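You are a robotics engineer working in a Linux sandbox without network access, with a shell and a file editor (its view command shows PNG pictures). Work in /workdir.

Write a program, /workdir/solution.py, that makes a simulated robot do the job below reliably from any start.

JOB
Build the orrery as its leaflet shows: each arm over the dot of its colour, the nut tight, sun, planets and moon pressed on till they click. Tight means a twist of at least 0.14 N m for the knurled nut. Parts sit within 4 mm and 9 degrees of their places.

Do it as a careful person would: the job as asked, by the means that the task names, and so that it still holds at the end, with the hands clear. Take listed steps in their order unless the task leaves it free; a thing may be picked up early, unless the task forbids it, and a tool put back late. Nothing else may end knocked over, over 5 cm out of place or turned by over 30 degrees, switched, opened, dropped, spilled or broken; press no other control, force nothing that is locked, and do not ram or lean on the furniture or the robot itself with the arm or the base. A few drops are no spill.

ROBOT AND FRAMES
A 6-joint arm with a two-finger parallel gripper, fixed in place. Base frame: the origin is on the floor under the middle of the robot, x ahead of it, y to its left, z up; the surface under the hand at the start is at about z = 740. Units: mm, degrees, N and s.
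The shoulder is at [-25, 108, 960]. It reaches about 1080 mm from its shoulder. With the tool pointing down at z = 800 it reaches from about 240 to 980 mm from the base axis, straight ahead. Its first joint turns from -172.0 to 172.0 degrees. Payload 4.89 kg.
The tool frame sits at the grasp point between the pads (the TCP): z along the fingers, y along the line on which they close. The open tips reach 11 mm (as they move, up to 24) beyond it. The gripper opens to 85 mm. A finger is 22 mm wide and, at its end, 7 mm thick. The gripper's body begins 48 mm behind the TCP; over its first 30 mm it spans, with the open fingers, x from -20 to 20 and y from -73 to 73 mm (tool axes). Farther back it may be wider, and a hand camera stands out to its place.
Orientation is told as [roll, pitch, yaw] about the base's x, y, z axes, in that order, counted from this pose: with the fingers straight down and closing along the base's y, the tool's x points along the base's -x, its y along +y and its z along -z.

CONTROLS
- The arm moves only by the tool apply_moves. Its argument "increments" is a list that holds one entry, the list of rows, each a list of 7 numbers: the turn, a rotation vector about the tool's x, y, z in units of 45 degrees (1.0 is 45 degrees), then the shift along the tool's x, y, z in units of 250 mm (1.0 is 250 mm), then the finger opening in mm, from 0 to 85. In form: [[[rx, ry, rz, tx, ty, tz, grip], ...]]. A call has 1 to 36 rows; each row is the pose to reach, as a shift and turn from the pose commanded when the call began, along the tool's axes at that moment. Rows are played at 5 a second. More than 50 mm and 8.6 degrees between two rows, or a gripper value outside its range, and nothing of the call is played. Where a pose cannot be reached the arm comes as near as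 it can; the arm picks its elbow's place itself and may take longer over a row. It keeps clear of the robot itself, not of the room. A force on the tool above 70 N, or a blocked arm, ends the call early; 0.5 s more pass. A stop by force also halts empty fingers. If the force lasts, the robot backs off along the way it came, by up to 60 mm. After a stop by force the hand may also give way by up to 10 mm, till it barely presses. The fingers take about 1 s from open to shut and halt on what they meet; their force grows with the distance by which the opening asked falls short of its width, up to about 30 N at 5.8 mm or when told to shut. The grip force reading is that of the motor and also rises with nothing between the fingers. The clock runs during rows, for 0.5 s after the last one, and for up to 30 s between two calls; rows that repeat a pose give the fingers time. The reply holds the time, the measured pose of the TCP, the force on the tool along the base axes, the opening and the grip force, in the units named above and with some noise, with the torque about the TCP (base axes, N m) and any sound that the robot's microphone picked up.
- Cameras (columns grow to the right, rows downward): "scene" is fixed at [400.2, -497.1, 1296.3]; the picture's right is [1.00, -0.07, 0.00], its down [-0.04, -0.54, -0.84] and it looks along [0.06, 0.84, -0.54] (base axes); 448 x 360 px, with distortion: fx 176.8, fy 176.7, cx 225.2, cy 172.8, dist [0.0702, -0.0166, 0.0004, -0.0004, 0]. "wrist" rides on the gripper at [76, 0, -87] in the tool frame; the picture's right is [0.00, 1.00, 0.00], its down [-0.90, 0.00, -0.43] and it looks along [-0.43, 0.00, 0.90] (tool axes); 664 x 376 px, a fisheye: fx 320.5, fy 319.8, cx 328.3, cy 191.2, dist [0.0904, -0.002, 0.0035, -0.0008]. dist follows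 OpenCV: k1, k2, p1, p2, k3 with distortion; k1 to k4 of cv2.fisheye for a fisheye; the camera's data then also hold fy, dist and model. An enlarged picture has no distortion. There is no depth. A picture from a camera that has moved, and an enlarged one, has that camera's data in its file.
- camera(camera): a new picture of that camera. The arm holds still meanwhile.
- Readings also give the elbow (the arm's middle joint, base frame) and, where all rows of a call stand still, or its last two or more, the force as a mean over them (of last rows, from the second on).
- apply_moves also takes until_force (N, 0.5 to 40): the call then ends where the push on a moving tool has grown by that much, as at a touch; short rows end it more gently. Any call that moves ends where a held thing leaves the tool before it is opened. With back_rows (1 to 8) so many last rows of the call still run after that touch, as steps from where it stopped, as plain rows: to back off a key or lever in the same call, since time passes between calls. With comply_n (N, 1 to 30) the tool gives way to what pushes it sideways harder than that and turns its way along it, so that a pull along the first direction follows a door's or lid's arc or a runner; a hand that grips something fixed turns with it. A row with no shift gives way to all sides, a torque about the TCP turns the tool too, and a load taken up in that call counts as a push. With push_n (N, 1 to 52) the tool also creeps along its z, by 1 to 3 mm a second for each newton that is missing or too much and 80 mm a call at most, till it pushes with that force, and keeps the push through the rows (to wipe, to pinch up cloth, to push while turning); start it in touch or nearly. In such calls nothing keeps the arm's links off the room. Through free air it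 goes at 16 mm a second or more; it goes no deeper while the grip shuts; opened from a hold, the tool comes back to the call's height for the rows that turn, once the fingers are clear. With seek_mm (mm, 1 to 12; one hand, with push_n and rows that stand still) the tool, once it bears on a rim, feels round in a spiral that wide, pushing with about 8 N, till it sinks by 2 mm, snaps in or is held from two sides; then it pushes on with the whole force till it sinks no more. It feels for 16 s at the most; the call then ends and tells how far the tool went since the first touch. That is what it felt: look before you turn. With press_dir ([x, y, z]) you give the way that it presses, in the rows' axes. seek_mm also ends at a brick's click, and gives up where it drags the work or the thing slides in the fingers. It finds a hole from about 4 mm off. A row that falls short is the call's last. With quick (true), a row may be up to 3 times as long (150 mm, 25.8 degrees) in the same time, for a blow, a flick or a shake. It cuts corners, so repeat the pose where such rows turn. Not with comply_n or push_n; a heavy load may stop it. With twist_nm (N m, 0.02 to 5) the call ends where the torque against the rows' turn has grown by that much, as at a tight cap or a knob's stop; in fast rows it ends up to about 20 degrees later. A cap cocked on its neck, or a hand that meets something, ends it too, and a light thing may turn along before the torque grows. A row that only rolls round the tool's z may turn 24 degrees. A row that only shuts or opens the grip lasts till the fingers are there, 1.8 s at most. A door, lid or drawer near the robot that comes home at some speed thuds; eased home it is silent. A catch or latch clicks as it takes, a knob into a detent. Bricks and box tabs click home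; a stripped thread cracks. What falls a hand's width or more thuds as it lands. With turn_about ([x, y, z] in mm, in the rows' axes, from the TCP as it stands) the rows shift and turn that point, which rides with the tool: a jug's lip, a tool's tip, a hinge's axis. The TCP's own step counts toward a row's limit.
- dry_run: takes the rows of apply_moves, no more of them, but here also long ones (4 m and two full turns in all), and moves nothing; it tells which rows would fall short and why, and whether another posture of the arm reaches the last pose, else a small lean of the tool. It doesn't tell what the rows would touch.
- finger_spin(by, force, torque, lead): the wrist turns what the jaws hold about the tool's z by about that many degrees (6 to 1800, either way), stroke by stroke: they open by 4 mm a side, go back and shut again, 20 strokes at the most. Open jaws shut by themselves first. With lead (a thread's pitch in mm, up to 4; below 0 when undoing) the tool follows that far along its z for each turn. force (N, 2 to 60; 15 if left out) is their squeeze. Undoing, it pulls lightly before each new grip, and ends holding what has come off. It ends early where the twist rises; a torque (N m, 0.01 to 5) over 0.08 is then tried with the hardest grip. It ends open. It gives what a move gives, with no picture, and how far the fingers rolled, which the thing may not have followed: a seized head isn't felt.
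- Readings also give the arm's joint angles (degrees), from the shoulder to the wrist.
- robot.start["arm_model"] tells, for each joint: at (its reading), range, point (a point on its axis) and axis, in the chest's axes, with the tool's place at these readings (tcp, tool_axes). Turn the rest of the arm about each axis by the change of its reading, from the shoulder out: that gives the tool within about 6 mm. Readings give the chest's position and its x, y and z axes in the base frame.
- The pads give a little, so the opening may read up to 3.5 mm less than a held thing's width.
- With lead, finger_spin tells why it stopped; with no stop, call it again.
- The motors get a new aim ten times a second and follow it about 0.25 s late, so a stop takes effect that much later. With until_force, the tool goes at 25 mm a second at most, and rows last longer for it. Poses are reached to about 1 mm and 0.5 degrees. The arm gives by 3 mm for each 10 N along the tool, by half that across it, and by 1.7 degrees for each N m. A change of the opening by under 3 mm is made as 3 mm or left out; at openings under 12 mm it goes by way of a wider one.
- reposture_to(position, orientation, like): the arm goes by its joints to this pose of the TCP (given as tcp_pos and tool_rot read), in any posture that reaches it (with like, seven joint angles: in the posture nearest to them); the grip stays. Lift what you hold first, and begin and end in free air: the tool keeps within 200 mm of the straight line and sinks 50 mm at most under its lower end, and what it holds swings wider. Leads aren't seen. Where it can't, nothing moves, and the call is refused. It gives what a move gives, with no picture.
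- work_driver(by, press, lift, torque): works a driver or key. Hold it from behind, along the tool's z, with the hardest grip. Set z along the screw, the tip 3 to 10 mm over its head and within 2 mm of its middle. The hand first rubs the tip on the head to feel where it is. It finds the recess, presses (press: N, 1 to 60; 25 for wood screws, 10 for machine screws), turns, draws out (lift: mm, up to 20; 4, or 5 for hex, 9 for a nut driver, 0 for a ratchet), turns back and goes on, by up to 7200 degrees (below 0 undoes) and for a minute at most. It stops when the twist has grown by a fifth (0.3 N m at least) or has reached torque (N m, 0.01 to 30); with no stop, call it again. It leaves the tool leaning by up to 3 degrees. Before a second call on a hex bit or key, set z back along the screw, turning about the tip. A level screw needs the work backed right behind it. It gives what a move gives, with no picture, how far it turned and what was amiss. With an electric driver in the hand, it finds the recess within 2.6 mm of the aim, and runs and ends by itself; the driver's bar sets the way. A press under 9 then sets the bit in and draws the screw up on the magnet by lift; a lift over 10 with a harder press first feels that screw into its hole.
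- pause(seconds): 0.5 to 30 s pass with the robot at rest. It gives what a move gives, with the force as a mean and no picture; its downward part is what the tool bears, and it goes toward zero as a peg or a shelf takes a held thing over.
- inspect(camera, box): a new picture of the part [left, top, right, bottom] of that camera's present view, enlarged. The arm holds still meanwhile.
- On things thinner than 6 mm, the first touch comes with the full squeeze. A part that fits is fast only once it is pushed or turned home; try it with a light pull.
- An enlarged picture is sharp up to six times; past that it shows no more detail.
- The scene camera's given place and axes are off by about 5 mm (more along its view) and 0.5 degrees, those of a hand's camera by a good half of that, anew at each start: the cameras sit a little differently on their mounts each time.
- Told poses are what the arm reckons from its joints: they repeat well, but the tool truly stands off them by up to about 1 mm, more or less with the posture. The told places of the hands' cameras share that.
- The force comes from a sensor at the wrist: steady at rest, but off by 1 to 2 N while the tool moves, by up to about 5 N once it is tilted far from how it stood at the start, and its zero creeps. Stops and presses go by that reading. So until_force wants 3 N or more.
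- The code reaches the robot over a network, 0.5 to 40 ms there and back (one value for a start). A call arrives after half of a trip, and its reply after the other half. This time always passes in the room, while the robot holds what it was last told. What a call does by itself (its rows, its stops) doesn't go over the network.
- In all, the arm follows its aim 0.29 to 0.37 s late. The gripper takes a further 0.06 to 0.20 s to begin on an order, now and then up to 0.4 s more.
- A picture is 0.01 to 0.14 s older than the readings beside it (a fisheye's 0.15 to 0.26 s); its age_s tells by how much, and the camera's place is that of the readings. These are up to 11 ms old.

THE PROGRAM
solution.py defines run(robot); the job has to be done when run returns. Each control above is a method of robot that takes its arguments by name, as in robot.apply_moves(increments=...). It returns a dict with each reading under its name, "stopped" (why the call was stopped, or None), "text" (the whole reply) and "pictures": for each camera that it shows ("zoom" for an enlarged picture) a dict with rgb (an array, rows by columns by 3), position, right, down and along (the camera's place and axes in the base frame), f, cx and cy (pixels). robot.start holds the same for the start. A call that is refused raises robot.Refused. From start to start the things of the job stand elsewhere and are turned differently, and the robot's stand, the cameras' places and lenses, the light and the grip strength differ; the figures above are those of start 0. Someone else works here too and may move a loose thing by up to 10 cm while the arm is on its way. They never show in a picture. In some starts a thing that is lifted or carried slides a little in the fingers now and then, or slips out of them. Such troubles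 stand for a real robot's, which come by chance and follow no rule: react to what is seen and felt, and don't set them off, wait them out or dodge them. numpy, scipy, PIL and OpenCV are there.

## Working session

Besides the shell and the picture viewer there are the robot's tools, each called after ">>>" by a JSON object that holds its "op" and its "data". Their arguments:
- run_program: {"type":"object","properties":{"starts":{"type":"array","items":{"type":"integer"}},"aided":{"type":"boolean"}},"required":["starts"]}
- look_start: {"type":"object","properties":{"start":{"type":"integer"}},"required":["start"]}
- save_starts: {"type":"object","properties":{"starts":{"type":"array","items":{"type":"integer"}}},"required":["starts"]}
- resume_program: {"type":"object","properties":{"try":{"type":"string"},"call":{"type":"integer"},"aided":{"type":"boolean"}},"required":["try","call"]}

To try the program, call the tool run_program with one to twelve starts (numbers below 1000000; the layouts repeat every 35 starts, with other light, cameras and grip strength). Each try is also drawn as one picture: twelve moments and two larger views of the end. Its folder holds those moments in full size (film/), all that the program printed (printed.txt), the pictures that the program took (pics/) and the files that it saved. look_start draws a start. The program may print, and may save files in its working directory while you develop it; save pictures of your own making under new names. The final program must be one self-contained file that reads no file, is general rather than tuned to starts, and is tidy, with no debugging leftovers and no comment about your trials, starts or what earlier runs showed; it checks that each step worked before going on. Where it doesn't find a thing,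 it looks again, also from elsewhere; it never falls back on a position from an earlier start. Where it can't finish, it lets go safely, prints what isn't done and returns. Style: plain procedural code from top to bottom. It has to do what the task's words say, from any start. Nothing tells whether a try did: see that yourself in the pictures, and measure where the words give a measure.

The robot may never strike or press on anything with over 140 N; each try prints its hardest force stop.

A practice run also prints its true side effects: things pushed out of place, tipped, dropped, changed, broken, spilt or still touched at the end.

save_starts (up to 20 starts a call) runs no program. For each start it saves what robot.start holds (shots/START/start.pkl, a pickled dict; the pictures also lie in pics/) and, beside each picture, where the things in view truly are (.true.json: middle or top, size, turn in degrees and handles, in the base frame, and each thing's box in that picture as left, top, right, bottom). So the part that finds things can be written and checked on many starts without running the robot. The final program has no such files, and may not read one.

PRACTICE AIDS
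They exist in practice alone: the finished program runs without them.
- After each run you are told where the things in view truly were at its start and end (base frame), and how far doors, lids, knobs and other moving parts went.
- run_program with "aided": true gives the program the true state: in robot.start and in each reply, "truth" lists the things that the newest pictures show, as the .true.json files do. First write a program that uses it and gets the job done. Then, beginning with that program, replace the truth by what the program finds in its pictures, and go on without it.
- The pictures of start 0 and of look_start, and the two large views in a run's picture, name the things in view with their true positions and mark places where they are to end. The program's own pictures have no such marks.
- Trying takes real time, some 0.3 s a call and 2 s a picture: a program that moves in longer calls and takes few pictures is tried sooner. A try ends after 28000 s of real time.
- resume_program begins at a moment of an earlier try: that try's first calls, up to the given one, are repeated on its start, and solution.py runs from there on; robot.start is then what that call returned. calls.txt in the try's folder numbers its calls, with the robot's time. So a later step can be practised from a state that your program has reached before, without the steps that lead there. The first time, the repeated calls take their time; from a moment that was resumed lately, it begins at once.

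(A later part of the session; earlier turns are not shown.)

```bash
cd /workdir && cat src/g_parts.py src/j_find.py
```

```text
# ---------------------------------------------------------------- the parts
# A ring (gear, arm, nut) is at the middle of its underside, a sphere at the middle of its ball.
# Its axes have z upwards as it is mounted, and x along an arm's bar or towards a flat of the hole.

def drum(radius, low, high, x=0.0):
    """Points on an upright cylinder."""
    flat = np.mgrid[-radius:radius:2.0, -radius:radius:2.0, 0:1].reshape(3, -1).T
    rim = heading(np.linspace(0, 360, int(3 * radius) + 3)) * radius
    return [x, 0, 0] + np.vstack([flat[length(flat) < radius] + UP * z for z in (low, high)]
                                 + [rim + UP * z for z in np.linspace(low, high, int((high - low) / 6) + 2)])


def globe(radius, count):
    """Points on a ball."""
    z = np.linspace(-1, 1, count)[:, None]
    return radius * (heading(137.508 * np.arange(count)) * np.sqrt(1 - z ** 2) + UP * z)


def make_arm(colour):
    reach, height = ARMS[colour]
    posts = [reach] + [MOON_POST] * (colour == "blue")
    collar = height - PIN_LENGTH
    shape = [drum(HUB_RADIUS, 0, 12)] + [drum(4, 0, BAR_HEIGHT, x) for x in np.arange(15, posts[-1], 5.0)]
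    for x, foot in zip(posts, (FOOT_RADIUS, 7.2)):
        shape += [drum(foot, 0, BAR_HEIGHT, x), drum(POST_RADIUS, 0, height, x),
                  drum(COLLAR_RADIUS, collar - 3, collar, x)]
    return Record(name=colour + " arm", kind="arm", colour=colour, width=2 * HUB_RADIUS, height=12.0,
                  reach=reach, posts=posts, collar=collar, shape=np.vstack(shape))


def make_sphere(name):
    colour, radius = SPHERES[name]
    stem, sleeve, brim = radius + SLEEVE, 8.0 if name == "sun" else 6.0, 20.0 if colour == "purple" else 0.0
    shape = [globe(0.96 * radius, int(4 * radius ** 2)), drum(sleeve, -stem, -radius), drum(max(brim, 1.0), -0.8, 0.8)]
    return Record(name=name, kind="sphere", colour=colour, width=2 * max(radius, brim), radius=radius, stem=stem,
                  sleeve=sleeve, brim=brim, shape=np.vstack(shape))


def make_parts():
    """The parts by name, in the order in which they are mounted."""
    gear = Record(name="gear", kind="gear", width=54.0, height=10.0, shape=np.vstack([drum(27, 0, 6), drum(13, 0, 10)]))
    nut = Record(name="nut", kind="nut", width=27.0, height=12.0, shape=drum(13.5, 0, 12))
    rings = [gear, *map(make_arm, ARMS), nut]
    for i, ring in enumerate(rings):
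        ring.seat, ring.pivot = SEAT + sum(below.height for below in rings[:i]), getattr(ring, "reach", 0.0)
    parts = rings + [make_sphere(name) for name in SPHERES]
    for part in parts:
        part.at, part.axes, part.mounted, part.fell = None, np.eye(3), False, False
        part.tries, part.failed = 0, []
    return {part.name: part for part in parts}


def cloud(part, at, axes):
    return part.shape @ axes.T + at


def on_table(part, spot, axes):
    """Where a part with these axes is when it rests on a spot of the table."""
    return at_height(spot, TABLE - cloud(part, np.zeros(3), axes)[:, 2].min())


def mounted_pose(part):
    """Where a part belongs on the orrery."""
    if part.kind != "sphere":
        yaw = state.base[2] + (state.dots[part.colour] if part.kind == "arm" else 0)
        return at_height(state.base, part.seat), turn(UP, yaw)
    return pin_place(part) + UP * (part.stem - PIN_LENGTH), np.eye(3)


def pin_place(part):
    """The top of the pin that takes a sphere."""
    if part.name == "sun":
        return at_height(state.base, THREAD_TOP)
    colour, out = ("blue", MOON_POST) if part.name == "moon" else (part.colour, ARMS[part.colour][0])
    return at_height(state.base, PIN_TOP) + heading(state.base[2] + state.dots[colour]) * out


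def top_outline(part):
    """The edges of a ring's upper face, in its own axes."""
    top = UP * part.height
    if part.kind == "nut":
        return np.vstack([circle(top, 12.5), circle(top, 3.3, count=24)])
    return np.vstack([circle(top, HUB_RADIUS), hexagon(top, HOLE_FLATS)])


def bar_outline(part):
    return np.vstack([line([17, side, BAR_HEIGHT], [part.reach - 13, side, BAR_HEIGHT], 10) for side in (-4, 4)])


def sphere_outline(part, at, axis, eye):
    """The ball's rim (48 points), then the edges of the sleeve and of the planet's ring, as seen from eye."""
    end = at - axis * part.stem
    mouth = np.vstack([circle(end, part.sleeve, axis, 20), circle(end, part.sleeve - 4, axis, 8)])
    if (eye - end) @ axis > 0:
        mouth[:, 6] = (mouth[:, :3] - end) @ (eye - end) > 0
        mouth[20:, 6] = 0
    outline = np.vstack([ball_rim(at, part.radius, eye), mouth,
                         rod_sides(end + axis * 0.7, end + axis * 8, part.sleeve, eye)])
    if part.brim:
        face = axis * np.sign((eye - at) @ axis) * 0.8
        crossing = eye + (outline[:, :3] - eye) * (((at - eye) @ axis) / ((outline[:, :3] - eye) @ axis))[:, None]
        outline[((outline[:, :3] - at) @ face < 0) & (length(crossing - at) < part.brim + 0.5), 6] = 0
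        outline = np.vstack([outline, circle(at + face, part.brim, axis, 48)])
    sight = outline[48:, :3] - eye
    behind = (length(np.cross(unit(sight), at - eye)) < part.radius + 0.4) & (length(sight) > length(at - eye))
    outline[48:][behind, 6] = 0
    return outline


def part_outline(part, at, axes, eye):
    if part.kind == "sphere":
        return sphere_outline(part, at, axes[:, 2], eye)
    return placed(top_outline(part), at, axes)


def fit_part(views, part, at, axes, doubt, reaches=(1.5, 0.9, 0.5, 0.35), frame=np.eye(3), outline=part_outline):
    """Fits a part's pose to pictures. doubt is for three shifts and three turns in the given frame."""
    def pose(x):
        return at + frame @ x[:3], Rotation.from_rotvec(frame @ x[3:], degrees=True).as_matrix() @ axes

    x, quality = fit_outline(views, lambda x, view: outline(part, *pose(x), view.eye), np.zeros(6), reaches,
                             np.array(doubt))
    return *pose(x), quality


def sleeve_foot(part, at, tilt):
    """The height of the lowest point of a sphere's sleeve."""
    return at[2] - part.stem * np.cos(np.radians(tilt)) - part.sleeve * np.sin(np.radians(tilt))


def fit_sphere(views, part, at):
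    """The pose of a sphere whose ball is near at, and how well the views bear it out."""
    def evidence(at, axes):
        foot = sleeve_foot(part, at, angle_between(axes[:, :, 2], UP)) - TABLE
        total = 10 * np.minimum(foot + 1.5, 0) - 1.5 * np.clip(foot, 0, 4)
        for view in views:
            outlines = np.array([sphere_outline(part, at, one[:, 2], view.eye)[48:] for one in axes])
            total += (edge_score(view, outlines, view.focal[0] / 600) - 0.25) * outlines[..., 6].sum(-1)
            sleeves = at - axes[:, None, :, 2] * (part.radius + np.array([3.0, 5.0, 7.0]))[:, None]
            brass = likeness(sample(tints(view), project(view, sleeves)), "brass").mean(1)
            total += (brass - 0.5) * outlines[:, 28:44, 6].sum(-1) / 2
        return total

    def rim(x, view):
        return ball_rim(x, part.radius, view.eye)

    rises, reach = np.arange(max(TABLE + part.radius - 1 - at[2], -26), 27, 2.0), max(part.radius, 7.0)
    centres = [fit_anywhere(views, rim, at, rises, reach)[0]]
    standing = centres[0]
    if part.brim:
        centres.append(fit_outline(views, rim, at, (3.5, 2.0, 1.0, 0.5), 10.0)[0])
        standing = fit_anywhere(views, lambda x, view: sphere_outline(part, x, UP, view.eye), at, rises, 7.0)[0]
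    lying = np.array([turn(UP, yaw) @ turn([0, 1, 0], tilt)
                      for tilt in (45, 58, 68, 77, 86, 97, 109, 128, 148, 162, 175)
                      for yaw in range(0, 360, 6 if tilt < 120 else 15)])
    fits = [fit_part(views, part, standing, np.eye(3), [3, 3, 3, 0.01, 0.01, 0.01])]
    fits += [fit_part(views, part, centre, lying[i], [2, 2, 2, 4, 4, 6], (1.0, 0.6, 0.35))
             for centre in centres for i in np.argsort(-evidence(centre, lying))[:4]]
    merits = [evidence(at, axes[None])[0] + 60 * quality + 6 * (i == 0) for i, (at, axes, quality) in enumerate(fits)]
    return fits[int(np.argmax(merits))]


def fit_ring(views, part, at, yaw):
    """The pose of a ring that lies flat near at, and how well the views bear it out."""
    def outline_of(x, view):
        bar = [bar_outline(part)] if part.kind == "arm" else []
        return placed(np.vstack([top_outline(part)] + bar), x[:3], turn(UP, x[3]))

    at = at + best_shift(views[:1], lambda _: placed(top_outline(part)[:40], at, np.eye(3)), 2.5)[0]
    if part.kind == "gear":
        yaw = max(np.arange(0.0, 60.0, 3.0),
                  key=lambda angle: sum(edge_score(view, outline_of([*at, angle], view)) for view in views))
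    x, quality = fit_outline(views, outline_of, [*at, yaw], (1.5, 0.9, 0.5, 0.35), np.array([4, 4, 1.0, 5]))
    return x[:3], turn(UP, x[3]), quality


def arm_direction(views, part, at):
    """The bearing at which the views show this arm's bar leaving a hub at this place, and how clearly."""
    shape = np.vstack([bar_outline(part), circle([part.reach, 0, BAR_HEIGHT], FOOT_RADIUS, count=14)])
    yaws = np.arange(0.0, 360.0, 1.0)
    outlines = np.array([placed(shape, at, turn(UP, yaw)) for yaw in yaws])
    scores = np.array([edge_score(view, outlines, max(1.5, view.focal[0] / 350)) for view in views])
    scores = np.sort(scores, 0)[-3:].mean(0)
    yaw = yaws[scores.argmax()]
    painted = np.vstack([line([20, 0, BAR_HEIGHT], [part.reach - 15, 0, BAR_HEIGHT], 12),
                         circle([part.reach, 0, BAR_HEIGHT], 7.5, count=8)])
    paint = tints_at(views, placed(painted, at, turn(UP, yaw))[:, :3])
    costs = colour_costs(paint) if len(paint) else np.full(6, 9.0)
    return yaw, scores.max() * (list(ARMS)[costs.argmin()] == part.colour)


def look_alikes(part):
    """Places on other parts and on the dial that could be taken for this part."""
    places = []
    for other in state.parts.values():
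        if other is not part and other.at is not None and other.kind != "sphere":
            spots = [0] + (other.posts if other.kind == "arm" else [])
            places += [other.at + other.axes[:, 0] * out for out in spots
                       if part.kind != "sphere" or other.kind == "arm"]
    if part.kind == "sphere" and part.colour in state.dots:
        places.append(dot_place(part.colour))
    if part.kind != "sphere" or part.name == "sun":
        places.append(at_height(state.base, DIAL))
    return np.array([place[:2] for place in places] + [[1e6, 1e6]])


def dot_place(colour):
    return at_height(state.base, DIAL) + heading(state.base[2] + state.dots[colour]) * DOT_CIRCLE


def ball_map(views, grid, part):
    """How much each point of a grid looks like the middle of the part's ball."""
    step = length(grid[0, 1] - grid[0, 0])
    half = int((1.25 * part.radius + 5) / step)
    out = length(np.mgrid[-half:half + 1, -half:half + 1].T) * step
    inner, outer = out < part.radius - 1, (out > 1.25 * part.radius + 1) & (out < half * step)
    kernel = (inner / inner.sum() - 1.3 * outer / outer.sum()).astype(np.float32)
    total, count = np.zeros((2, *grid.shape[:2]), np.float32)
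    for window, like, free in from_above(views, lambda view: likeness(tints(view), part.colour), grid):
        free = cv2.erode(free, disc(0.7 * part.radius / step))
        total[window] += free * cv2.filter2D(like, -1, kernel)
        count[window] += free
    return total / (count + 0.3)


def sightings(views, part, middle, radius):
    """Places within about radius of middle where the views may show a part, the likeliest first."""
    def grid_at(z, step):
        return level_grid(middle[:2] - radius, int(2 * radius / step), step, z)

    found = []
    if part.kind == "sphere":
        for z in [middle[2]] if middle[2] > HEX_TOP else TABLE + 0.9 * part.radius + np.array([0, 11, 23]):
            grid = grid_at(z, 1.0 if radius < 200 else 2.0)
            found += [(at, score, 0.0) for at, score in peaks(ball_map(views, grid, part), grid, 8, 0.2)]
    else:
        outer, inner = {"gear": (26.0, 6.5), "arm": (HUB_RADIUS, 6.5), "nut": (12.7, 3.3)}[part.kind]
        on_dial = [level_grid(state.base[:2] - 85, 170, 1.0, DIAL + part.height)] if part.fell else []
        for grid in [grid_at(TABLE + part.height, 1.0)] + on_dial:
            scores = outline_maps(views, grid, [circle(np.zeros(3), r, count=64) for r in (outer, inner)])
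            scores = np.sqrt(np.maximum(scores, 0.02).prod(0))
            for at, score in peaks(scores, grid, 14, 0.17):
                at = at - UP * part.height
                yaw, clear = arm_direction(views, part, at) if part.kind == "arm" else (0.0, 1.0)
                found += [(at, score * clear, yaw)] * bool(clear > 0.25)
    taken, best = look_alikes(part), []
    for at, score, yaw in sorted(found, key=lambda sighting: -sighting[1]):
        if length(taken - at[:2]).min() > 11 or at[2] > HEX_TOP:
            best.append(Record(at=at, yaw=yaw, score=score))
            taken = np.vstack([taken, at[:2]])
    return best


# ---------------------------------------------------------------- finding things

SURVEY_HEIGHT = TABLE + 380.0


def survey_pose(pan, outer=False):
    radius, yaw, lean = (800, 150, 22) if outer else (420, 0, 5)
    R = tool_frame(pan + yaw, lean)
    return at_height(state.arm.origin + heading(pan) * radius, SURVEY_HEIGHT + 90) - R @ state.lens.eye, R


def rise_to_survey():
    """Takes the hand up, drawing it in first where it is far out."""
    if not reachable(at_height(state.p, SURVEY_HEIGHT), state.R):
        pan = pan_of(state.p)
        fly(at_height(state.arm.origin + heading(pan) * 600, TABLE + 220), tool_frame(pan))
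    move(at_height(state.p, max(state.p[2], SURVEY_HEIGHT)))


def calibrate(place):
    """Looks at the dial from several sides for its place and the camera's mount. Tells whether the views agree."""
    point, views, places = at_height(place, DIAL), [], []
    stations = ((0, -5, 400, 0), (-110, 0, 290, 0), (0, -5, 290, 0), (110, 0, 290, 0), (60, 0, 300, 20))
    for yaw, lean, distance, raised in stations:
        pose = viewing_pose(point, distance, pan_of(point) + yaw, lean, raised)
        if reachable(*pose) and move(*pose):
            views.append(close_view(point, 80))
            place, quality = fit_dial(views[-1], np.r_[place[:3], 0.0], 12)
            places.append(place)
            if quality < 0.5:
                return False
    place, mount, error = fit_mount(views, places)
    print('calibrate', place, mount, error) #dbg
    if error < 0.35:
        state.base, state.mount, state.dots = place, mount, read_dots(views, place)
    return error < 0.35


def find_base():
    rise_to_survey()
    first = pan_of(state.p)
    for offset in (0, 0, 30, 60, 20, -20, -50, -80, -40, 0):
        move(*survey_pose(np.clip(first + offset, -120, 120)))
        view = wide_view()
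        place = spot_dial(view, on_level(view, view.centre, DIAL), 480)
        if place is not None:
            pixels = project(view, np.vstack([circle(at_height(place, TABLE), r)[:, :3] for r in (110, 140, 170, 200)]))
            state.wood = np.median(sample(log_colours(view), pixels)[shown(view, pixels)], 0)
            if calibrate(place):
                return
            rise_to_survey()
    raise Trouble("the orrery's base is not to be seen")


def base_in_place():
    """Tells whether the camera sees the dial about where it was, and if so takes the base's place from that."""
    view = close_view(at_height(state.base, DIAL), 72)
    place, quality = fit_dial(view, state.base, 3)
    note('dial', [view], lambda v: dial_outline(place), quality, place - state.base) #dbg
    if quality > 0.48:
        state.base = place
    return quality > 0.48


def find_base_again():
    """Looks round about for a base that may have been moved."""
    middle = at_height(state.base, DIAL)
    for yaw, distance in ((0, 400), (70, 400), (-70, 450)):
        go_to_see(middle, distance, pan_of(middle) + yaw, 10, 8)
        place = spot_dial(close_view(middle, 190), middle, 140)
        if place is not None:
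            point = at_height(place, DIAL)
            go_to_see(point, 320, pan_of(point), 0, 15)
            view = close_view(point, 75)
            place, quality = fit_dial(view, place, 4)
            note('dial moved', [view], lambda v: dial_outline(place), quality, place - state.base) #dbg
            if quality > 0.45:
                state.base = place + [0, 0, turn_of_dial(view, place)]
                forget_clutter(BASE_SHAPE + at_height(place, 0))
                return
    raise Trouble("the base is not where it was")


def turn_of_dial(view, place):
    """The multiple of 60 degrees to add to a dial's yaw for its dots to have their colours."""
    costs = dot_costs([view], place)
    return 60.0 * np.argmin([sum(costs[(k + round(state.dots[colour] / 60)) % 6][i] for i, colour in enumerate(ARMS))
                             for k in range(6)])


def likely_places(part):
    """Where the survey may show a part, the likeliest first. Places amid tall things count less."""
    low = state.table | ((state.clutter > 0) & (state.clutter < TABLE + 20))
    low = cv2.dilate(low.astype(np.uint8), disc((part.width / 2 + 9) / CELL))
    found = sightings(state.survey, part, state.base, 580)
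    for sighting in found:
        sighting.score *= 1.0 if low[cells(sighting.at)] else 0.3
    return sorted((one for one in found if one.score > 0.15), key=lambda sighting: -sighting.score)


def survey():
    """Pictures the whole table from above, maps it and notes roughly where the loose parts are."""
    rise_to_survey()
    pan, wide, state.survey = pan_of(at_height(state.base, DIAL)) + wrapped(6.0 * state.surveys, 17), [], []
    state.surveys += 1
    for outer, offsets in ((False, (44, 22, 0, -22, -44)), (True, (-30, -15, 0, 15, 30))):
        for offset in offsets:
            move(*survey_pose(pan + offset, outer))
            wide.append(wide_view())
            reply = state.robot.inspect(camera="wrist", box=[158, 0, 498, 340])
            state.survey.append(as_view(reply["pictures"]["zoom"]))
    map_clutter(wide + state.survey)
    loose = [part for part in state.parts.values() if not part.mounted]
    for part in loose:
        part.at = None
    for part in loose:
        for sighting in likely_places(part)[:1]:
            if sighting.score > 0.35:
                part.at, part.axes = sighting.at, turn(UP, sighting.yaw)
        print('survey', part.name, part.at) #dbg
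    for part in state.parts.values():
        if part.mounted or (part.at is not None and part.kind != "sphere"):
            forget_clutter(cloud(part, part.at, part.axes))
    move(*survey_pose(pan))


def look_at(point, radius, without=None, count=2):
    """Enlarged pictures of a place from sides that nothing hides it from; with more than two, well over the fingers."""
    maps, options, views = obstacles(without), [], []
    for yaw in pan_of(point) + np.arange(-135, 136, 22.5):
        for lean in (0, 10, -12, -24):
            for farther in (0, 70):
                p, R = viewing_pose(point, 250 + 0.7 * radius + farther, yaw, lean, 9 * (count > 2))
                if within_reach(p, R):
                    sight = unit(camera_at(p, R).eye - point)
                    ray = point + sight * np.arange(16, 200, 4.0)[:, None]
                    hidden = (maps.near[0][cells(ray)] > ray[:, 2]).sum()
                    cost = 3 * crowding(maps, p, R, hand_shape(round(state.grip)))
                    cost += min(hidden, 6) + 0.03 * abs(lean) + farther / 100
                    cost += 30 * sum(length(p - place) < 60 for place in state.barred)
                    options.append(Record(pose=(p, R), sight=sight, cost=cost, roll=posture(p, R).joints[5]))
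    while options and len(views) < count:
        roll = posture(*state.aim).joints[5]
        best = min(options, key=lambda option: option.cost + abs(option.roll - roll) / 300)
        state.barred.append(best.pose[0])
        approach(*best.pose)
        state.barred.pop()
        views.append(close_view(point, radius))
        for option in options:
            option.cost += 0.3 * max(0.0, 34 - angle_between(option.sight, best.sight))
    return views


def close_fits(views, part, middle, radius):
    """Poses of a part that close views bear out."""
    for sighting in sightings(views, part, middle, radius)[:2]:
        if part.kind == "sphere":
            fit = fit_sphere(views, part, sighting.at)
        else:
            fit = fit_ring(views, part, sighting.at, sighting.yaw)
        note(part.name, views, lambda v: part_outline(part, fit[0], fit[1], v.eye), fit[2], fit[0], angle_between(fit[1][:, 2], UP)) #dbg
        if fit[2] > 0.58 and has_room(part, *fit[:2]):
            yield fit[:2]
    for at, axes, quality in fit_fallen(views, part, middle, radius)[:1]:
        note('fallen ' + part.name, views, lambda v: ring_outline(part, at, axes, v.eye), quality, at, tilt_of(axes)) #dbg
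        if quality > 0.5:
            yield (at, axes) if is_lying(part, axes) else fit_ring(views, part, at, bearing(axes[:, 0]))[:2]


def look_for(part, at, axes):
    """Looks closely for a part near this pose, and notes its pose if it is there."""
    out = part.reach / 2 if part.kind == "arm" else 0.0
    middle, radius = at + axes[:, 0] * out, 50 + 0.8 * out
    views = look_at(at_height(middle, max(middle[2], TABLE) + 6), radius, part, 3 if part.fell and out else 2)
    for part.at, part.axes in close_fits(views, part, middle, radius) if views else []:
        forget_clutter(cloud(part, part.at, part.axes))
        return True
    note(part.name + ' not there', views, None, at) #dbg
    return False


def follow_up(part, found, views, middle, radius):
    """Looks closely at sightings of a part, then where the views may show it fallen. Tells whether it is found."""
    return (any(look_for(part, one.at, turn(UP, one.yaw)) for one in found)
            or any(look_for(part, at, np.eye(3)) for at in brass_spots(views, part, middle, radius + 70))
            or any(look_for(part, at, axes) for at, axes, _ in fit_fallen(views, part, middle, radius)[:3]))


def locate(part):
    """Finds a loose part: where it was last seen, round about there, or anywhere on the table."""
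    if part.at is not None:
        last = part.at
        if look_for(part, last, part.axes):
            return
        part.at, last = None, at_height(last, TABLE + 10)
        radius = 170 + 0.5 * getattr(part, "reach", 0)
        views = look_at(last, radius, count=4)
        if views and follow_up(part, sightings(views, part, last, radius)[:2], views, last, radius):
            return
    if part.kind == "sphere" and not part.fell and follow_up(part, likely_places(part)[:5], [], state.base, 580):
        return
    survey()
    part.at, part.fell = None, True
    if not follow_up(part, likely_places(part)[:6], state.survey, state.base, 580):
        raise Trouble(f"the {part.name} is not to be seen")


def see_held():
    """Measures from a picture how the held part sits in the fingers. Gives the picture."""
    part = state.held
    at, axes = held_pose()
    view = close_view(at + axes[:, 2] * (part.height if part.kind != "sphere" else -3), 33)

    def in_sight(*pose):
        outline = part_outline(part, *pose, view.eye)
        return usable(view, outline, project(view, outline[:, :3])).sum() + 1

    def score(pose):
        return edge_score(view, part_outline(part, *pose, view.eye), 5.0) * min(in_sight(*pose) / expected, 1)

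    def merit(place, frame, quality):
        return (quality * min(in_sight(place, frame) / expected, 1) - 0.03 * max(length(place - at) - 2, 0)
                - 0.007 * max(angle_between(frame[:, 2], axes[:, 2]) - 3, 0))

    aside, expected = unit(np.cross(at - view.eye, state.R[:, 1])), in_sight(at, axes)
    slid = [(at + aside * shift, axes) for shift in np.arange(-10, 10.1, 1.0)]
    turned = [(place, turn(hinge, angle) @ axes) for place, _ in slid
              for hinge in state.R.T[:2] for angle in (-30, -20, -10, 10, 20, 30)]
    fits = [fit_part([view], part, *start, [2, 0.5, 2, 3, 5, 4], frame=state.R)
            for start in ((at, axes), max(slid, key=score), max(turned, key=score))]
    fits.append(fit_part([view], part, at, axes, [1, 0.3, 0.2, 0.4, 0.4, 0.8], frame=state.R))
    print('held fits', np.array([merit(*fit) for fit in fits]) * 100) #dbg
    at, axes, quality = fits[np.argmax(np.add([merit(*fit) for fit in fits], [0.04, 0.01, 0, 0]))]
    note('held', [view], lambda v: part_outline(part, at, axes, v.eye), quality, state.R.T @ (at - held_pose()[0]), Rotation.from_matrix(state.R.T @ axes @ state.hold[1].T).as_rotvec(degrees=True)) #dbg
    if quality < (0.33 if part.kind == "sphere" else 0.45):
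        raise Trouble(f"the {part.name} does not sit in the fingers as it should")
    state.hold = state.R.T @ (at - state.p), state.R.T @ axes
    return view
```

```bash
cd /workdir && cat src/h_map.py src/i_move.py t_black.py m_prep.py
```

```text
# ---------------------------------------------------------------- what stands in the way
# Maps hold, for each cell of the table, the height of what stands there, or 0.

CELL, MAP_CELLS = 2.0, 720
LEVELS = np.array([0, 4, 9, 14, 20, 26, 33, 41, 50, 60, 72, 86, 100, 115, 130, 150, 180, 220, 260, 300.0])
BASE_SHAPE = np.vstack([drum(BASE_RADIUS, TABLE, DIAL), drum(20, DIAL, SEAT), drum(3, SEAT, THREAD_TOP)])


def cells(points):
    index = np.clip(((points[..., :2] - state.corner) / CELL + 0.5).astype(int), 0, MAP_CELLS - 1)
    return index[..., 1], index[..., 0]


def cells_behind(view, labels):
    """For each level and cell, the label of the pixel that lies in line with it."""
    pixels = grid_pixels(view, level_grid(view.eye[:2] - 900, 900, CELL, TABLE))
    flat = cv2.remap(labels.astype(np.uint8), pixels, None, cv2.INTER_NEAREST)
    layers = []
    for scale in (view.eye[2] - TABLE) / (view.eye[2] - TABLE - LEVELS):
        offset = ((state.corner - view.eye[:2]) * scale + 900) / CELL
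        layers.append(cv2.warpAffine(flat, np.c_[np.eye(2) * scale, offset], (MAP_CELLS, MAP_CELLS),
                                     flags=cv2.INTER_NEAREST | cv2.WARP_INVERSE_MAP))
    return np.array(layers)


def map_clutter(views):
    """Maps the bare table, and how high things may stand: up to where the views see past them to table or board."""
    state.corner = state.base[:2] - MAP_CELLS * CELL / 2
    empty, seen = np.zeros((2, len(LEVELS), MAP_CELLS, MAP_CELLS), np.uint8)
    for view in map(copy, views):
        tint, clear = tints(view), cv2.dilate(finger_mask(view), disc(6)) == 0
        table = (length(tint[..., :2]) < 0.085) & (tint[..., 2] > -0.75) & (tint[..., 2] < 0.42)
        board = (length((tint[..., :2] - [-0.06, -0.18]) / [0.2, 0.135]) < 1) & (tint[..., 2] > -0.8)
        table = cv2.morphologyEx(table.astype(np.uint8), cv2.MORPH_OPEN, disc(view.focal[0] / 90))
        board = cv2.morphologyEx(board.astype(np.uint8), cv2.MORPH_OPEN, disc(view.focal[0] / 45))
        behind = cells_behind(view, clear * (1 + np.where(table, 2, board)))
        empty += behind >= np.where(LEVELS < 14, 3, 2)[:, None, None]
        seen += behind > 0
    solid = [empty[i] < (0.2 if level < 14 else 0.4) * seen[i] for i, level in enumerate(LEVELS[:-1])]
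    heights = LEVELS[np.logical_and.accumulate(solid).sum(0)].astype(np.float32)
    heights = np.minimum(heights, 150 + CELL * cv2.distanceTransform((heights > 50).astype(np.uint8), cv2.DIST_L2, 3))
    heights = np.maximum(heights, cv2.morphologyEx(heights * (heights > 50), cv2.MORPH_CLOSE, disc(5)))
    state.clutter = (TABLE + heights) * (heights > 0)
    state.table = empty[0] > 0.4 * seen[0]
    forget_clutter(BASE_SHAPE + at_height(state.base, 0))


def forget_clutter(points):
    """Takes a thing whose place is known off the map of the clutter."""
    under = np.zeros(state.clutter.shape, np.uint8)
    under[cells(points)] = 1
    under = cv2.dilate(under, disc(2)) > 0
    state.clutter[under], state.table[under] = 0, True


def height_map(without=None, built=()):
    """The clutter, the base and the parts, but for one; those in built are taken as mounted."""
    heights = state.clutter.copy()
    clouds = [BASE_SHAPE + at_height(state.base, 0)]
    for part in state.parts.values():
        if part is not without and (part.mounted or part.name in built):
            clouds.append(cloud(part, *mounted_pose(part)))
        elif part is not without and part is not state.held and part.at is not None:
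            clouds.append(cloud(part, part.at, part.axes))
    points = np.vstack(clouds)
    np.maximum.at(heights, cells(points), points[:, 2])
    return heights


def widened(heights, margin):
    grown = cv2.dilate(heights, disc(margin / CELL))
    return grown + 0.7 * margin * (grown > 0)


def link_heights(heights):
    """A map of how low the middle line of the arm's links may pass."""
    coarse = np.maximum(cv2.dilate(heights, np.ones((4, 4)))[2::4, 2::4], TABLE)
    profile = ((24, 62), (40, 50), (48, 40), (56, 25), (64, 5))
    low = np.max([cv2.dilate(coarse, disc(out / CELL / 4)) + up for out, up in profile], 0)
    return low.repeat(4, 0).repeat(4, 1)


def obstacles(without=None, built=()):
    """Height maps for the links and, with ever wider margins, for the hand."""
    heights = height_map(without, built)
    return Record(links=link_heights(heights), touch=np.maximum(widened(heights, 1.5), TABLE + 0.9),
                  near=[widened(heights, margin) for margin in (4.0, 8.0, 16.0)])


def box_points(low, high, step):
    counts = (np.subtract(high, low) / step).astype(int) + 2
    points = np.stack(np.meshgrid(*map(np.linspace, low, high, counts)), -1).reshape(-1, 3)
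    return points[np.any((points == low) | (points == high), 1)]


@lru_cache
def hand_shape(*widths):
    """Points on the hand in its own axes, with the fingers at each of these openings."""
    half = [box_points(low, high, 4.0 if i < 2 else 7.0)
            for width in widths for i, (low, high) in enumerate(hand_boxes(width))]
    half += [box_points([-22, 0, -88], [22, 56 + max(widths) / 4, -48], 7.0),
             box_points([40, 0, -124], [103, 17, -80], 7.0), box_points([-61, 0, -124], [-38, 18, -80], 7.0)]
    half = np.vstack(half)
    return np.vstack([half, half * [1, -1, 1], drum(43, -200, -86)[::5]])


def link_depth(links, p, R):
    """How far the wrist and forearm dip into a map of link heights."""
    chain = posture(p, R).chain
    points = np.linspace(chain[:-1], chain[1:], 20)
    return (links[cells(points)] - points[..., 2]).max()


def crowding(maps, p, R, body, care=1.0):
    """How near the arm and the points of body (in the tool's axes) come to things; 10 or more is a touch."""
    points = p + body @ R.T
    where, cost = cells(points), (max(link_depth(maps.links, p, R), 0.0) / 3) ** 2
    for weight, heights in zip((10.0, 3.0 * care, care, 0.4 * care), [maps.touch] + maps.near):
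        depth = np.clip(heights[where] - points[:, 2], 0, 40)
        cost += weight * (min(depth.max() * 3, 1) + depth.sum() / 2000)
    return cost


def free_spots(part, room):
    """Places of bare table with room for a part, within reach and clear of the finished orrery, the nearest first."""
    orrery = np.vstack([cloud(other, *mounted_pose(other)) for other in state.parts.values()])
    taken = np.zeros(state.clutter.shape, np.uint8)
    taken[cells(orrery)] = 1
    bare = state.table & (height_map(part) == 0) & (cv2.dilate(taken, disc(45 / CELL)) == 0)
    free = CELL * cv2.distanceTransform(bare.astype(np.uint8), cv2.DIST_L2, 5)[::6, ::6]
    grid = level_grid(state.corner, MAP_CELLS, CELL, TABLE)[::6, ::6]
    reach, aside = length((grid - state.arm.origin)[..., :2]), length(grid[..., :2] - state.base[:2])
    points = grid[(free > room) & (reach > 400) & (reach < 860) & (aside > 170) & (aside < 450)]
    spots = []
    while len(points) and len(spots) < 30:
        spots.append(points[(length(points[:, :2] - part.at[:2]) + length(points[:, :2] - state.base[:2])).argmin()])
        points = points[length(points - spots[-1]) > 40]
    return spots


# ---------------------------------------------------------------- moving about
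# A hold is the pose of a held part in the tool's axes.

def held_pose():
    return state.p + state.R @ state.hold[0], state.R @ state.hold[1]


def pose_for(hold, at, axes):
    """The tool's pose that gives a part, held so, this pose."""
    R = axes @ hold[1].T
    return at - R @ hold[0], R


def within_reach(p, R):
    """Whether the tool can come down to a pose from above."""
    return reachable(p, R, 10) and reachable(at_height(p, max(p[2] + 50, TABLE + 170)), R, 6)


def cruising_heights():
    """A map of how low the hand may pass. It leaves room for things that have been moved since they were seen."""
    spread = 270 if any(part.mounted for part in state.parts.values() if part.kind == "arm") else 130
    floor = np.full(state.clutter.shape, TABLE + 105, np.float32)
    row, column = cells(state.base)
    cv2.circle(floor, (int(column), int(row)), int(spread / CELL), float(THREAD_TOP + 12), -1)
    return np.maximum(widened(height_map(), 22), floor)


def way_over(heights, body, p0, R0, p1, R1):
    """Poses that take body over a map from one pose to another, or to straight above it."""
    poses, links = straight_way(p0, R0, at_height(p1, p0[2]), R1, 32), link_heights(height_map()) + 15
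    z = np.array([p[2] + (heights[cells(points)] - points[:, 2]).max()
                  for p, R in poses for points in [p + body @ R.T]])
    for _ in range(2):
        z += [np.clip(link_depth(links, at_height(p, height), R), 0, 40) for (p, R), height in zip(poses, z)]
    z[0], z[-1] = max(z[0], p0[2]), max(z[-1], p1[2])
    z = np.minimum(np.maximum.accumulate(z), np.maximum.accumulate(z[::-1])[::-1])
    rows = np.arange(len(z))
    z = (z - 30 * np.abs(rows - rows[:, None])).max(1)
    way = straight_way(p0, R0, at_height(p0, z[0]), R0, 25)[1:] if z[0] > p0[2] + 0.5 else []
    way += [(at_height(p, height), R) for (p, R), height in zip(poses[1:], z[1:])]
    return way


def back_out():
    """Takes the hand out of a tight place, back along the later half of the flight that ended there."""
    back, state.flight = state.flight[len(state.flight) // 2:][::-1], []
    if back and length((back[0][0] - state.p)[:2]) < 40:
        for pose in back:
            move(*pose, until_force=5)
            if state.reply["stopped"]:
                break


def fly(p, R):
    """Takes the hand over all that is in the way to a pose, or to straight above it."""
    heights, body = cruising_heights(), hand_shape(round(state.width), round(state.width if state.held else state.grip))
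    if state.held:
        body = np.vstack([body, cloud(state.held, *state.hold)])
    way = way_over(heights, body, *state.aim, p, R)
    if not all(reachable(*pose, 1) for pose in way):
        pan = pan_of((p + state.p) / 2)
        halfway = at_height(state.arm.origin + heading(pan) * 620, TABLE + 220)
        way = way_over(heights, body, *state.aim, halfway, tool_frame(pan))
        way += way_over(heights, body, *way[-1], p, R)
        if not all(reachable(*pose, 1) for pose in way):
            if not all(reachable(*pose, 1) for pose in way[:8]):
                back_out()
            raise Trouble("the arm cannot get there")
    if not follow(way):
        back_out()
        raise Trouble("the arm was stopped on its way")
    state.flight = way


def approach(p, R, leeway=2.5):
    """Flies to above a pose and comes down to it, stopping at a touch."""
    fly(p, R)
    if length(state.p - p) > 1.6:
        move(p, R, step=10, until_force=5)
    print('short', state.p - p) if length(state.p - p) > 1.6 else 0 #dbg
    if length(state.p - p) > leeway:
        raise Trouble("the hand met something on its way down")


def go_to_see(point, distance, yaw, lean, raised):
    """Takes the camera to the view of a point that is nearest to the one asked and within reach."""
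    for aside in (0, 25, -25, 50, -50, 90, -90):
        for slant in (lean, 0, -12, -24, 12, 24):
            pose = viewing_pose(point, distance, yaw + aside, slant, raised)
            if reachable(*pose, 15):
                return approach(*pose)
    raise Trouble("the camera cannot get there")


import dev; from dev import *
run='runs/056_start126'; restore(run); state.flight,state.barred=[],[]
V=views_at(run,44,10); state.survey=V; part=state.parts['black planet']
at=np.array([956,142,759.])
ims=[];lk=[]
for v in V:
    u=project(v,at[None])[0].astype(int)
    if 0<u[0]<v.rgb.shape[1] and 0<u[1]<v.rgb.shape[0]:
        def crop(im): return cv2.resize(cv2.getRectSubPix(im,(70,70),(float(u[0]),float(u[1]))),(280,280),interpolation=cv2.INTER_NEAREST)
        ims.append(crop(v.rgb)); lk.append(crop((likeness(tints(v),'black')*255).astype(np.uint8)))
sheet(ims+lk,len(ims))
for s in sightings(V,part,state.base,580): print(s.at,round(s.score,2))
print()
for z in TABLE+6.3+np.array([0,11,23]):
    g=level_grid(at[:2]-20,20,2.0,z); m=ball_map(V,g,part); print(z,m.max(),g.reshape(-1,3)[m.argmax()])
print([(s.at.round(),round(s.score,2)) for s in likely_places(part)])
class Done(BaseException): pass
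def mount_ring(part): raise Done()
_survey, _approach, _look_for = survey, approach, look_for
def survey():
    _survey(); checkpoint()
def approach(p, R, leeway=2.5):
    print('approach', p, 'yaw %.0f lean %.0f' % (bearing(R[:, 1]) - 90, np.degrees(np.arcsin(R[2, 0]))))
    with open('moves.pkl', 'ab') as f: pickle.dump((state.robot.n, state.aim, (p, R), state.grip), f)
    _approach(p, R, leeway)
def look_for(part, at, axes):
    print('look for', part.name, at)
    return _look_for(part, at, axes)
def run(robot):
    begin(Spy(robot))
    try: build()
    except Done: pass
    rise_to_survey()
```

```bash
cd /workdir && cat src/a_head.py src/y_begin.py dev.py; grep -v '^held' runs/056_start126/log.txt | head -150; cat runs/056_start126/printed.txt | tail -20
```

```text
"""Builds the orrery: gear, six arms, nut, then sun, planets and moon.

Lengths are in mm and angles in degrees, in the robot's base frame. A pose of the tool is a
position p and a matrix R whose columns are the tool's axes.
"""
from copy import copy
from functools import lru_cache
from types import SimpleNamespace as Record

import cv2
import numpy as np
from scipy.optimize import least_squares, linear_sum_assignment
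from scipy.spatial import ConvexHull, KDTree
from scipy.spatial.transform import Rotation

UP = np.array([0.0, 0.0, 1.0])
TOOL_DOWN = np.diag([-1.0, 1.0, -1.0])

TABLE = 740.0
DIAL, SEAT, HEX_TOP, PIN_TOP, THREAD_TOP = TABLE + np.array([23.0, 40.0, 125.0, 142.0, 145.0])
BASE_RADIUS, DOT_CIRCLE, DOT_RADIUS = 78.0, 47.0, 8.5
HUB_RADIUS, HOLE_FLATS, BAR_HEIGHT, FOOT_RADIUS = 13.0, 12.4, 4.0, 10.5
POST_RADIUS, COLLAR_RADIUS, SLEEVE, PIN_LENGTH = 2.5, 6.0, 9.6, 8.5

# The arms in the leaflet's order: how far out their posts stand, and how high they are.
ARMS = {"purple": (142.0, 92.0), "orange": (122.0, 80.0), "red": (102.0, 68.0),
        "blue": (84.5, 56.0), "green": (68.0, 43.0), "black": (52.0, 31.0)}
MOON_POST = 116.0
# The spheres: colour and radius of the ball.
SPHERES = {"black planet": ("black", 7.0), "green planet": ("green", 10.0), "moon": ("white", 6.0),
           "blue planet": ("blue", 10.5), "red planet": ("red", 8.0), "orange planet": ("orange", 15.0),
           "purple planet": ("purple", 11.0), "sun": ("yellow", 18.0)}

state = Record()


class Trouble(Exception):
    """A step that did not work; the text says why."""


# ---------------------------------------------------------------- the job

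def begin(robot):
    state.robot, state.mount, state.held, state.heard = robot, np.zeros(6), None, ""
    state.flight, state.barred = [], []
    take_readings(robot.start)
    state.grip = min(85.0, state.width)
    state.arm, state.lens = read_arm_model(robot.start), read_camera(robot.start)
    state.parts, state.surveys, state.random = make_parts(), 0, np.random.default_rng(0)
    # A fit raises ValueError when its pictures hold nothing to fit to.
    state.mishaps = (Trouble, robot.Refused, ValueError)


def free_hand():
    """After a mishap: sets down what is held, and opens the fingers."""
    for _ in range(4):
        try:
            if state.held:
                set_down(tilt_of(state.held.axes) if is_lying(state.held, state.held.axes) else 0.0)
        except state.mishaps as trouble:
            print(f"Setting down: {trouble}.")
    if state.held:
        let_go()
    if state.grip < 20:
        move(state.p + UP * 15)
        set_grip(25)


def attempt(step, part, tries):
    """Does a step with a part, again if it goes wrong. Tells whether it is done."""
    for _ in range(tries):
        try:
            step(part)
            return True
        except state.mishaps as trouble:
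            print(f"{part.name.capitalize()}: {trouble}.")
            free_hand()
    return False


def build():
    find_base()
    survey()
    checkpoint() #dbg
    spheres = [part for part in state.parts.values() if part.kind == "sphere"]
    rings = [part for part in state.parts.values() if part.kind != "sphere"]
    awkward = [part for part in reversed(spheres) if not attempt(lambda one: make_ready(one, 10), part, 1)]
    for part in awkward:
        attempt(make_ready, part, 3)
    cleared_for = np.full(3, np.inf)
    while not rings[-1].mounted:
        part, *later = (ring for ring in rings if not ring.mounted)
        if length(state.base - cleared_for) > 10:
            cleared_for = state.base
            for other in later + spheres:
                attempt(make_room, other, 3)
        part.tries += 1
        if not attempt(mount_nut if part.kind == "nut" else mount_ring, part, 1) and part.tries > 6:
            return
    checkpoint() #dbg
    for part in spheres:
        attempt(mount_sphere, part, 5)


import glob,pickle,numpy as np,cv2,sys,time
np.set_printoptions(precision=2,suppress=True,linewidth=200)
from lib import *
for f in sorted(glob.glob('/workdir/src/[a-y]_*.py')): exec(compile(open(f).read(),f,'exec'))
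def note(*a): pass
class Stub:
    Refused=KeyError
    def __init__(s,n): s.start=start(n%35)
def load(path):
    n=int(path.split('start')[1].split('/')[0].split('_')[0]); begin(Stub(n))
    T,L=pickle.load(open(path+'/log.pkl','rb')); V={}
    for e in L:
        state.p,state.R,state.width=e['p'],e['R'],e['width']
        v=as_view(dict(e['told'],rgb=cv2.imdecode(e['png'],1))); V.setdefault(e['tag'],[]).append(v)
    return T,V
def sheet(ims,cols,out='/tmp/m.png',sc=1.0):
    ims=[cv2.resize(np.ascontiguousarray(i if i.ndim==3 else np.dstack([i]*3)).astype(np.uint8),None,fx=sc,fy=sc,interpolation=cv2.INTER_AREA) for i in ims]
    h=max(i.shape[0] for i in ims);w=max(i.shape[1] for i in ims)
    ims=[cv2.copyMakeBorder(i,0,h-i.shape[0],0,w-i.shape[1],0) for i in ims]
    while len(ims)%cols: ims.append(ims[0]*0)
    cv2.imwrite(out,np.vstack([np.hstack(ims[i:i+cols]) for i in range(0,len(ims),cols)])[:,:,::-1])
def dots(im,uv,col=(0,255,255),r=1):
    for u in np.reshape(uv,(-1,2)):
        if np.all(np.abs(u)<5000): cv2.circle(im,(int(round(u[0]*16)),int(round(u[1]*16))),int(r*16),col,-1,cv2.LINE_AA,4)
    return im
TN={'gear':'gear wheel','nut':'knurled nut','sun':'yellow sun','moon':'white moon'}
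def true_pose(T,part):
    t=T.get(TN.get(part.name,part.name))
    if t is None: return None
    c=np.array(t['centre'],float)
    if part.kind=='sphere':
        a=heading(t['yaw']+90)*np.sin(np.radians(t['tilt']))-UP*np.cos(np.radians(t['tilt']))
        return c-a*4.7,swing(UP,-a) if t['tilt']>0 else np.eye(3)
    if part.kind=='arm': c=c-heading(t['yaw'])*(t['size'][0]/2-13)
    return at_height(c,t['foot_top_z'][0]),turn(UP,t['yaw'])
def wood_of(v,b):
    uv=project(v,np.vstack([circle(at_height(b,TABLE),r)[:,:3] for r in (110,140,170,200)]))
    return np.median(sample(log_colours(v),uv)[shown(v,uv)],0)
import json
def pic(path):
    d=json.load(open(path[:-4]+'.json')); d['rgb']=cv2.imread(path)[:,:,::-1].copy()
    for k in ('position','right','down','along'): d[k]=np.array(d[k],float)
    v=as_view(d); v.fingers=np.zeros(d['rgb'].shape[:2],np.uint8); return v
import re
def restore(run,last=False):
    n=int(run.split('start')[1]); begin(Stub(n))
    ck=sorted(glob.glob(run+'/ck*.pkl'),key=lambda f:int(re.findall(r'ck(\d+)',f)[0]))[-1 if last else 0]
    vars(state).update(pickle.load(open(ck,'rb'))); fresh=make_parts()
    for k,p in state.parts.items(): fresh[k].at,fresh[k].axes,fresh[k].mounted=p.at,p.axes,p.mounted
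    state.parts=fresh; return n
def pic_calls(run):
    fs=sorted([f for f in glob.glob(run+'/pics/*.png') if '/000_' not in f],key=lambda f:int(f.split('/')[-1].split('_')[0]))
    cs=[int(l.split()[0]) for l in open(run+'/calls.txt') if l.split() and l.split()[-1] in ('inspect','camera')]
    return list(zip(cs,fs))
def views_before(run,call,k=2):
    return [pic(f) for c,f in pic_calls(run) if c<=call][-k:] if 0 else [pic(f) for f in [f for c,f in pic_calls(run) if c<=call][-k:]]
def poses_of(run):
    P={}
    with open(run+'/poses.pkl','rb') as f:
        while True:
            try: e=pickle.load(f); P[e[0]]=e
            except EOFError: return P
def views_at(run,call,k=2,zoom=True):
    P=poses_of(run); V=[]
    for c,f in [(c,f) for c,f in pic_calls(run) if c<=call and (not zoom or 'zoom' in f)][-k:]:
        _,state.p,state.R,state.width=P[c][:4]
        v=pic(f); del v.fingers; V.append(v)
    return V
13 calibrate [721.5 205.4  15. ] [ 0.4  1.  -3.3  0.4  0.1 -0.4] 0.17
44 survey gear [813.5 291.4 740. ]
44 survey purple arm [527.5 272.4 740. ]
44 survey orange arm [466.5 256.4 740. ]
44 survey red arm [499.5 434.4 740. ]
44 survey blue arm [585.5 543.4 740. ]
44 survey green arm [697.5 388.4 740. ]
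44 survey black arm [661.5 309.4 740. ]
44 survey nut [747.5 -24.6 740. ]
44 survey black planet [ 981.5 -190.6  757.3]
44 survey green planet [743.5  39.4 749. ]
44 survey moon [857.5 139.4 745.4]
44 survey blue planet [1001.5  137.4  760.5]
44 survey red planet [833.5 337.4 747.2]
44 survey orange planet [823.5 -66.6 753.5]
44 survey purple planet [645.5  41.4 760.9]
44 survey sun [885.5 197.4 756.2]
45 look for sun [885.5 197.4 756.2]
45 approach [774.3 215.6 897.8] yaw -9 lean -24
48 approach [826.1 101.6 897.8] yaw 58 lean -24
51 see sun 1.00 [883.9 196.8 756.5] 76.66
51 ready? sun lying 1000.0 1.1
51 take sun cost 1.1 lean 0 47.00 [878.  195.8 771.6]
51 approach [878.  195.8 771.6] yaw 10 lean 0
54 width 35.60 36.00
55 set down sun cost 0.7 [685.5 -10.6 757.3]
55 approach [688.9 -15.1 794.2] yaw -230 lean -0
59 touch [ 0.1 -0.1 -0.9]
60 look for sun [685.6 -10.7 756.4]
60 approach [718.4 -45.4 932.2] yaw -226 lean 0
62 approach [650.8 -43.5 932.2] yaw 44 lean 0
64 see sun 0.99 [685.7 -10.7 755.5] 76.63
64 ready? sun lying 0.0 1000.0
64 take sun cost 0.0 lean 39 47.00 [691.2 -17.5 767.9]
64 approach [691.2 -17.5 767.9] yaw -51 lean 39
67 width 35.60 36.00
68 set down sun cost 0.3 [685.5 -10.6 767.6]
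68 approach [688.8 -20.6 801.1] yaw -251 lean -38
71 held fits [100. 100. 100. 100.]
71 see held 1.00 [-0.2  0.   0.1] [-0.   0.8  0. ]
73 touch [ 0.4  0.4 -0.2]
74 look for sun [685.9 -10.2 767.4]
74 approach [718.7 -44.9 943.2] yaw -226 lean 0
76 approach [651.2 -43.1 943.2] yaw 44 lean 0
78 see sun 0.96 [686.3 -11.5 766.8] 0.00
78 ready? sun  0.0 1000.0
78 look for purple planet [645.5  41.4 760.9]
78 approach [563.6  36.1 923. ] yaw 4 lean -12
80 approach [681.7 -32.2 923. ] yaw -243 lean -12
82 see purple planet 0.95 [645.2  41.3 760.3] 0.00
82 ready? purple planet  0.0 1000.0
82 look for orange planet [823.5 -66.6 753.5]
82 approach [ 847.7 -145.   915.6] yaw -252 lean -12
84 approach [790.   41.  895.1] yaw -72 lean -24
86 see orange planet 0.92 [822.8 -66.3 753.6] 76.25
86 ready? orange planet lying 16.1 3.5
86 take orange planet cost 3.5 lean 0 51.32 [827.9 -65.2 769.3]
86 approach [827.9 -65.2 769.3] yaw -77 lean 0
89 width 39.60 40.32
90 set down orange planet cost 0.5 [805.5 -22.6 754.4]
90 approach [810.4 -24.8 792.7] yaw -117 lean -0
94 touch [ 0.2  0.1 -0.6]
95 look for orange planet [805.7 -22.5 753.7]
95 approach [825.8  20.9 929.5] yaw -114 lean 0
97 approach [762.4  -2.4 929.5] yaw -24 lean 0
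99 see orange planet 1.00 [806.2 -22.5 752.8] 76.66
99 ready? orange planet lying 0.3 1000.0
99 take orange planet cost 0.3 lean 32 41.00 [800.8 -19.9 767.5]
99 approach [800.8 -19.9 767.5] yaw -206 lean 32
102 width 29.50 30.00
103 set down orange planet cost 0.2 [805.5 -22.6 764.6]
103 approach [794.6 -29.8 795.7] yaw 34 lean -45
106 held fits [ 98.3  98.3  98.3 100. ]
106 see held 0.98 [ 0.  -0.2  0.2] [ 0.1  2.1 -0.2]
108 touch [-0.2 -0.2 -0.3]
109 look for orange planet [805.3 -22.7 764.3]
109 approach [770.2 -55.1 940.1] yaw 43 lean 0
111 approach [837.7 -57.9 940.1] yaw -227 lean 0
113 see orange planet 0.90 [804.9 -22.7 763.6] 0.00
113 ready? orange planet  0.1 1000.0
113 look for red planet [833.5 337.4 747.2]
113 approach [878.1 233.9 888.8] yaw -246 lean -24
116 approach [730.  292.8 888.8] yaw 24 lean -24
119 see red planet 0.93 [833.7 338.  747.1] 98.74
119 ready? red planet lying 87.4 35.7
119 Red planet: it is hemmed in, so others go first.
119 look for blue planet [1001.5  137.4  760.5]
119 approach [889.9 121.6 902.1] yaw 8 lean -24
121 approach [911.4 205.2 902.1] yaw -37 lean -24
123 see blue planet 0.89 [999.3 138.  761.8] 76.48
123 ready? blue planet lying 52.2 31.4
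123 Blue planet: it is hemmed in, so others go first.
123 look for moon [857.5 139.4 745.4]
123 approach [832.3 180.  921.2] yaw -58 lean 0
125 approach [776.6 125.8 907.5] yaw 10 lean -12
128 see moon 0.99 [857.8 139.2 745.4] 87.22
128 ready? moon lying 12.3 0.0
128 take moon cost 0.0 lean 0 23.00 [857.8 139.2 765.8]
128 approach [857.8 139.2 765.8] yaw -226 lean 0
131 width 11.90 12.00
132 set down moon cost 0.6 [589.5  85.4 746.7]
132 approach [590.   85.7 789. ] yaw 74 lean -0
136 touch [ 0.1  0.1 -1.6]
137 look for moon [589.5  85.6 745.2]
137 approach [578.   39.2 920.9] yaw 77 lean 0
139 approach [543.1  97.  920.9] yaw -13 lean 0
141 see moon 0.86 [590.1  85.7 744.7] 88.08
141 ready? moon lying 1.9 1000.0
141 take moon cost 1.9 lean 43 23.00 [592.5  94.2 766.7]
141 approach [592.5  94.2 766.7] yaw 74 lean 43
144 width 11.90 12.00
145 set down moon cost 0.2 [541.5  97.4 755.6]
145 approach [535.4  76.4 787.4] yaw 74 lean -45
148 held fits [86.1 86.1 73.9 86.1]
148 see held 0.86 [ 0.2 -0.3  0.5] [-0.3 -0.1  0.5]
150 Moon: the moon is no longer in the fingers.
152 look for green planet [743.5  39.4 749. ]
152 approach [778.7 -34.7 911.1] yaw -244 lean -12
154 approach [688.5 -21.5 911.1] yaw 48 lean -12
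156 see green planet 0.85 [744.1  39.5 748.7] 76.88
156 ready? green planet lying 0.3 1000.0
156 take green planet cost 0.3 lean 32 31.00 [742.2  44.4 767.8]
156 approach [742.2  44.4 767.8] yaw -248 lean 32
159 width 20.20 20.00
160 set down green planet cost 0.4 [589.5  85.4 759.6]
160 approach [584.2  69.1 791.3] yaw 72 lean -45
163 held fits [ 98.4  98.4 100.   96.7]
163 see held 0.98 [-0.2 -0.5  0.8] [-0.2  1.3  0.4]
165 touch [ 0.3  0.6 -0.5]
166 look for green planet [589.7  86.  759.1]
166 approach [596.9  38.8 934.9] yaw -261 lean 0
168 approach [542.5  78.8 934.9] yaw 9 lean 0
170 see green planet 0.98 [588.8  85.1 758.8] 0.00
170 ready? green planet  0.2 1000.0
170 look for black planet [ 981.5 -190.6  757.3]
170 approach [ 901.2 -173.5  919.4] yaw -12 lean -12
172 approach [ 917.7 -283.5  898.9] yaw 56 lean -24
174 see black planet 0.37 [ 987.9 -199.3  762.6] 45.36
174 see black planet 0.31 [ 980.9 -197.3  771.6] 43.22
174 see black planet not there [ 981.5 -190.6  757.3]
174 approach [ 910.5 -236.7 1004.3] yaw 33 lean -12
176 approach [ 935.3 -119.6 1004.3] yaw -57 lean -12
178 approach [ 848.7 -162.7  981.1] yaw -12 lean -24
180 approach [ 867.8 -264.8  981.1] yaw 33 lean -24
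182 look for black planet [ 997.5 -198.6  757.3]
182 approach [ 928.4 -242.9  919.4] yaw 33 lean -12
184 approach [907.4 -59.2 944.4] yaw -57 lean -24
187 see black planet 0.30 [ 995.  -198.4  755.7] 47.49
187 see black planet not there [ 997.5 -198.6  757.3]
187 look for black planet [ 892.5 -101.6  746.3]
119 Red planet: it is hemmed in, so others go first.
123 Blue planet: it is hemmed in, so others go first.
150 Moon: the moon is no longer in the fingers.
273 Black planet: the black planet is not to be seen.
436 Black planet: there is no way to take the black planet for mounting.
516 Black planet: the black planet is not to be seen.
574 Black planet: the black planet is not to be seen.
634 Black planet: the black planet is not to be seen.
```

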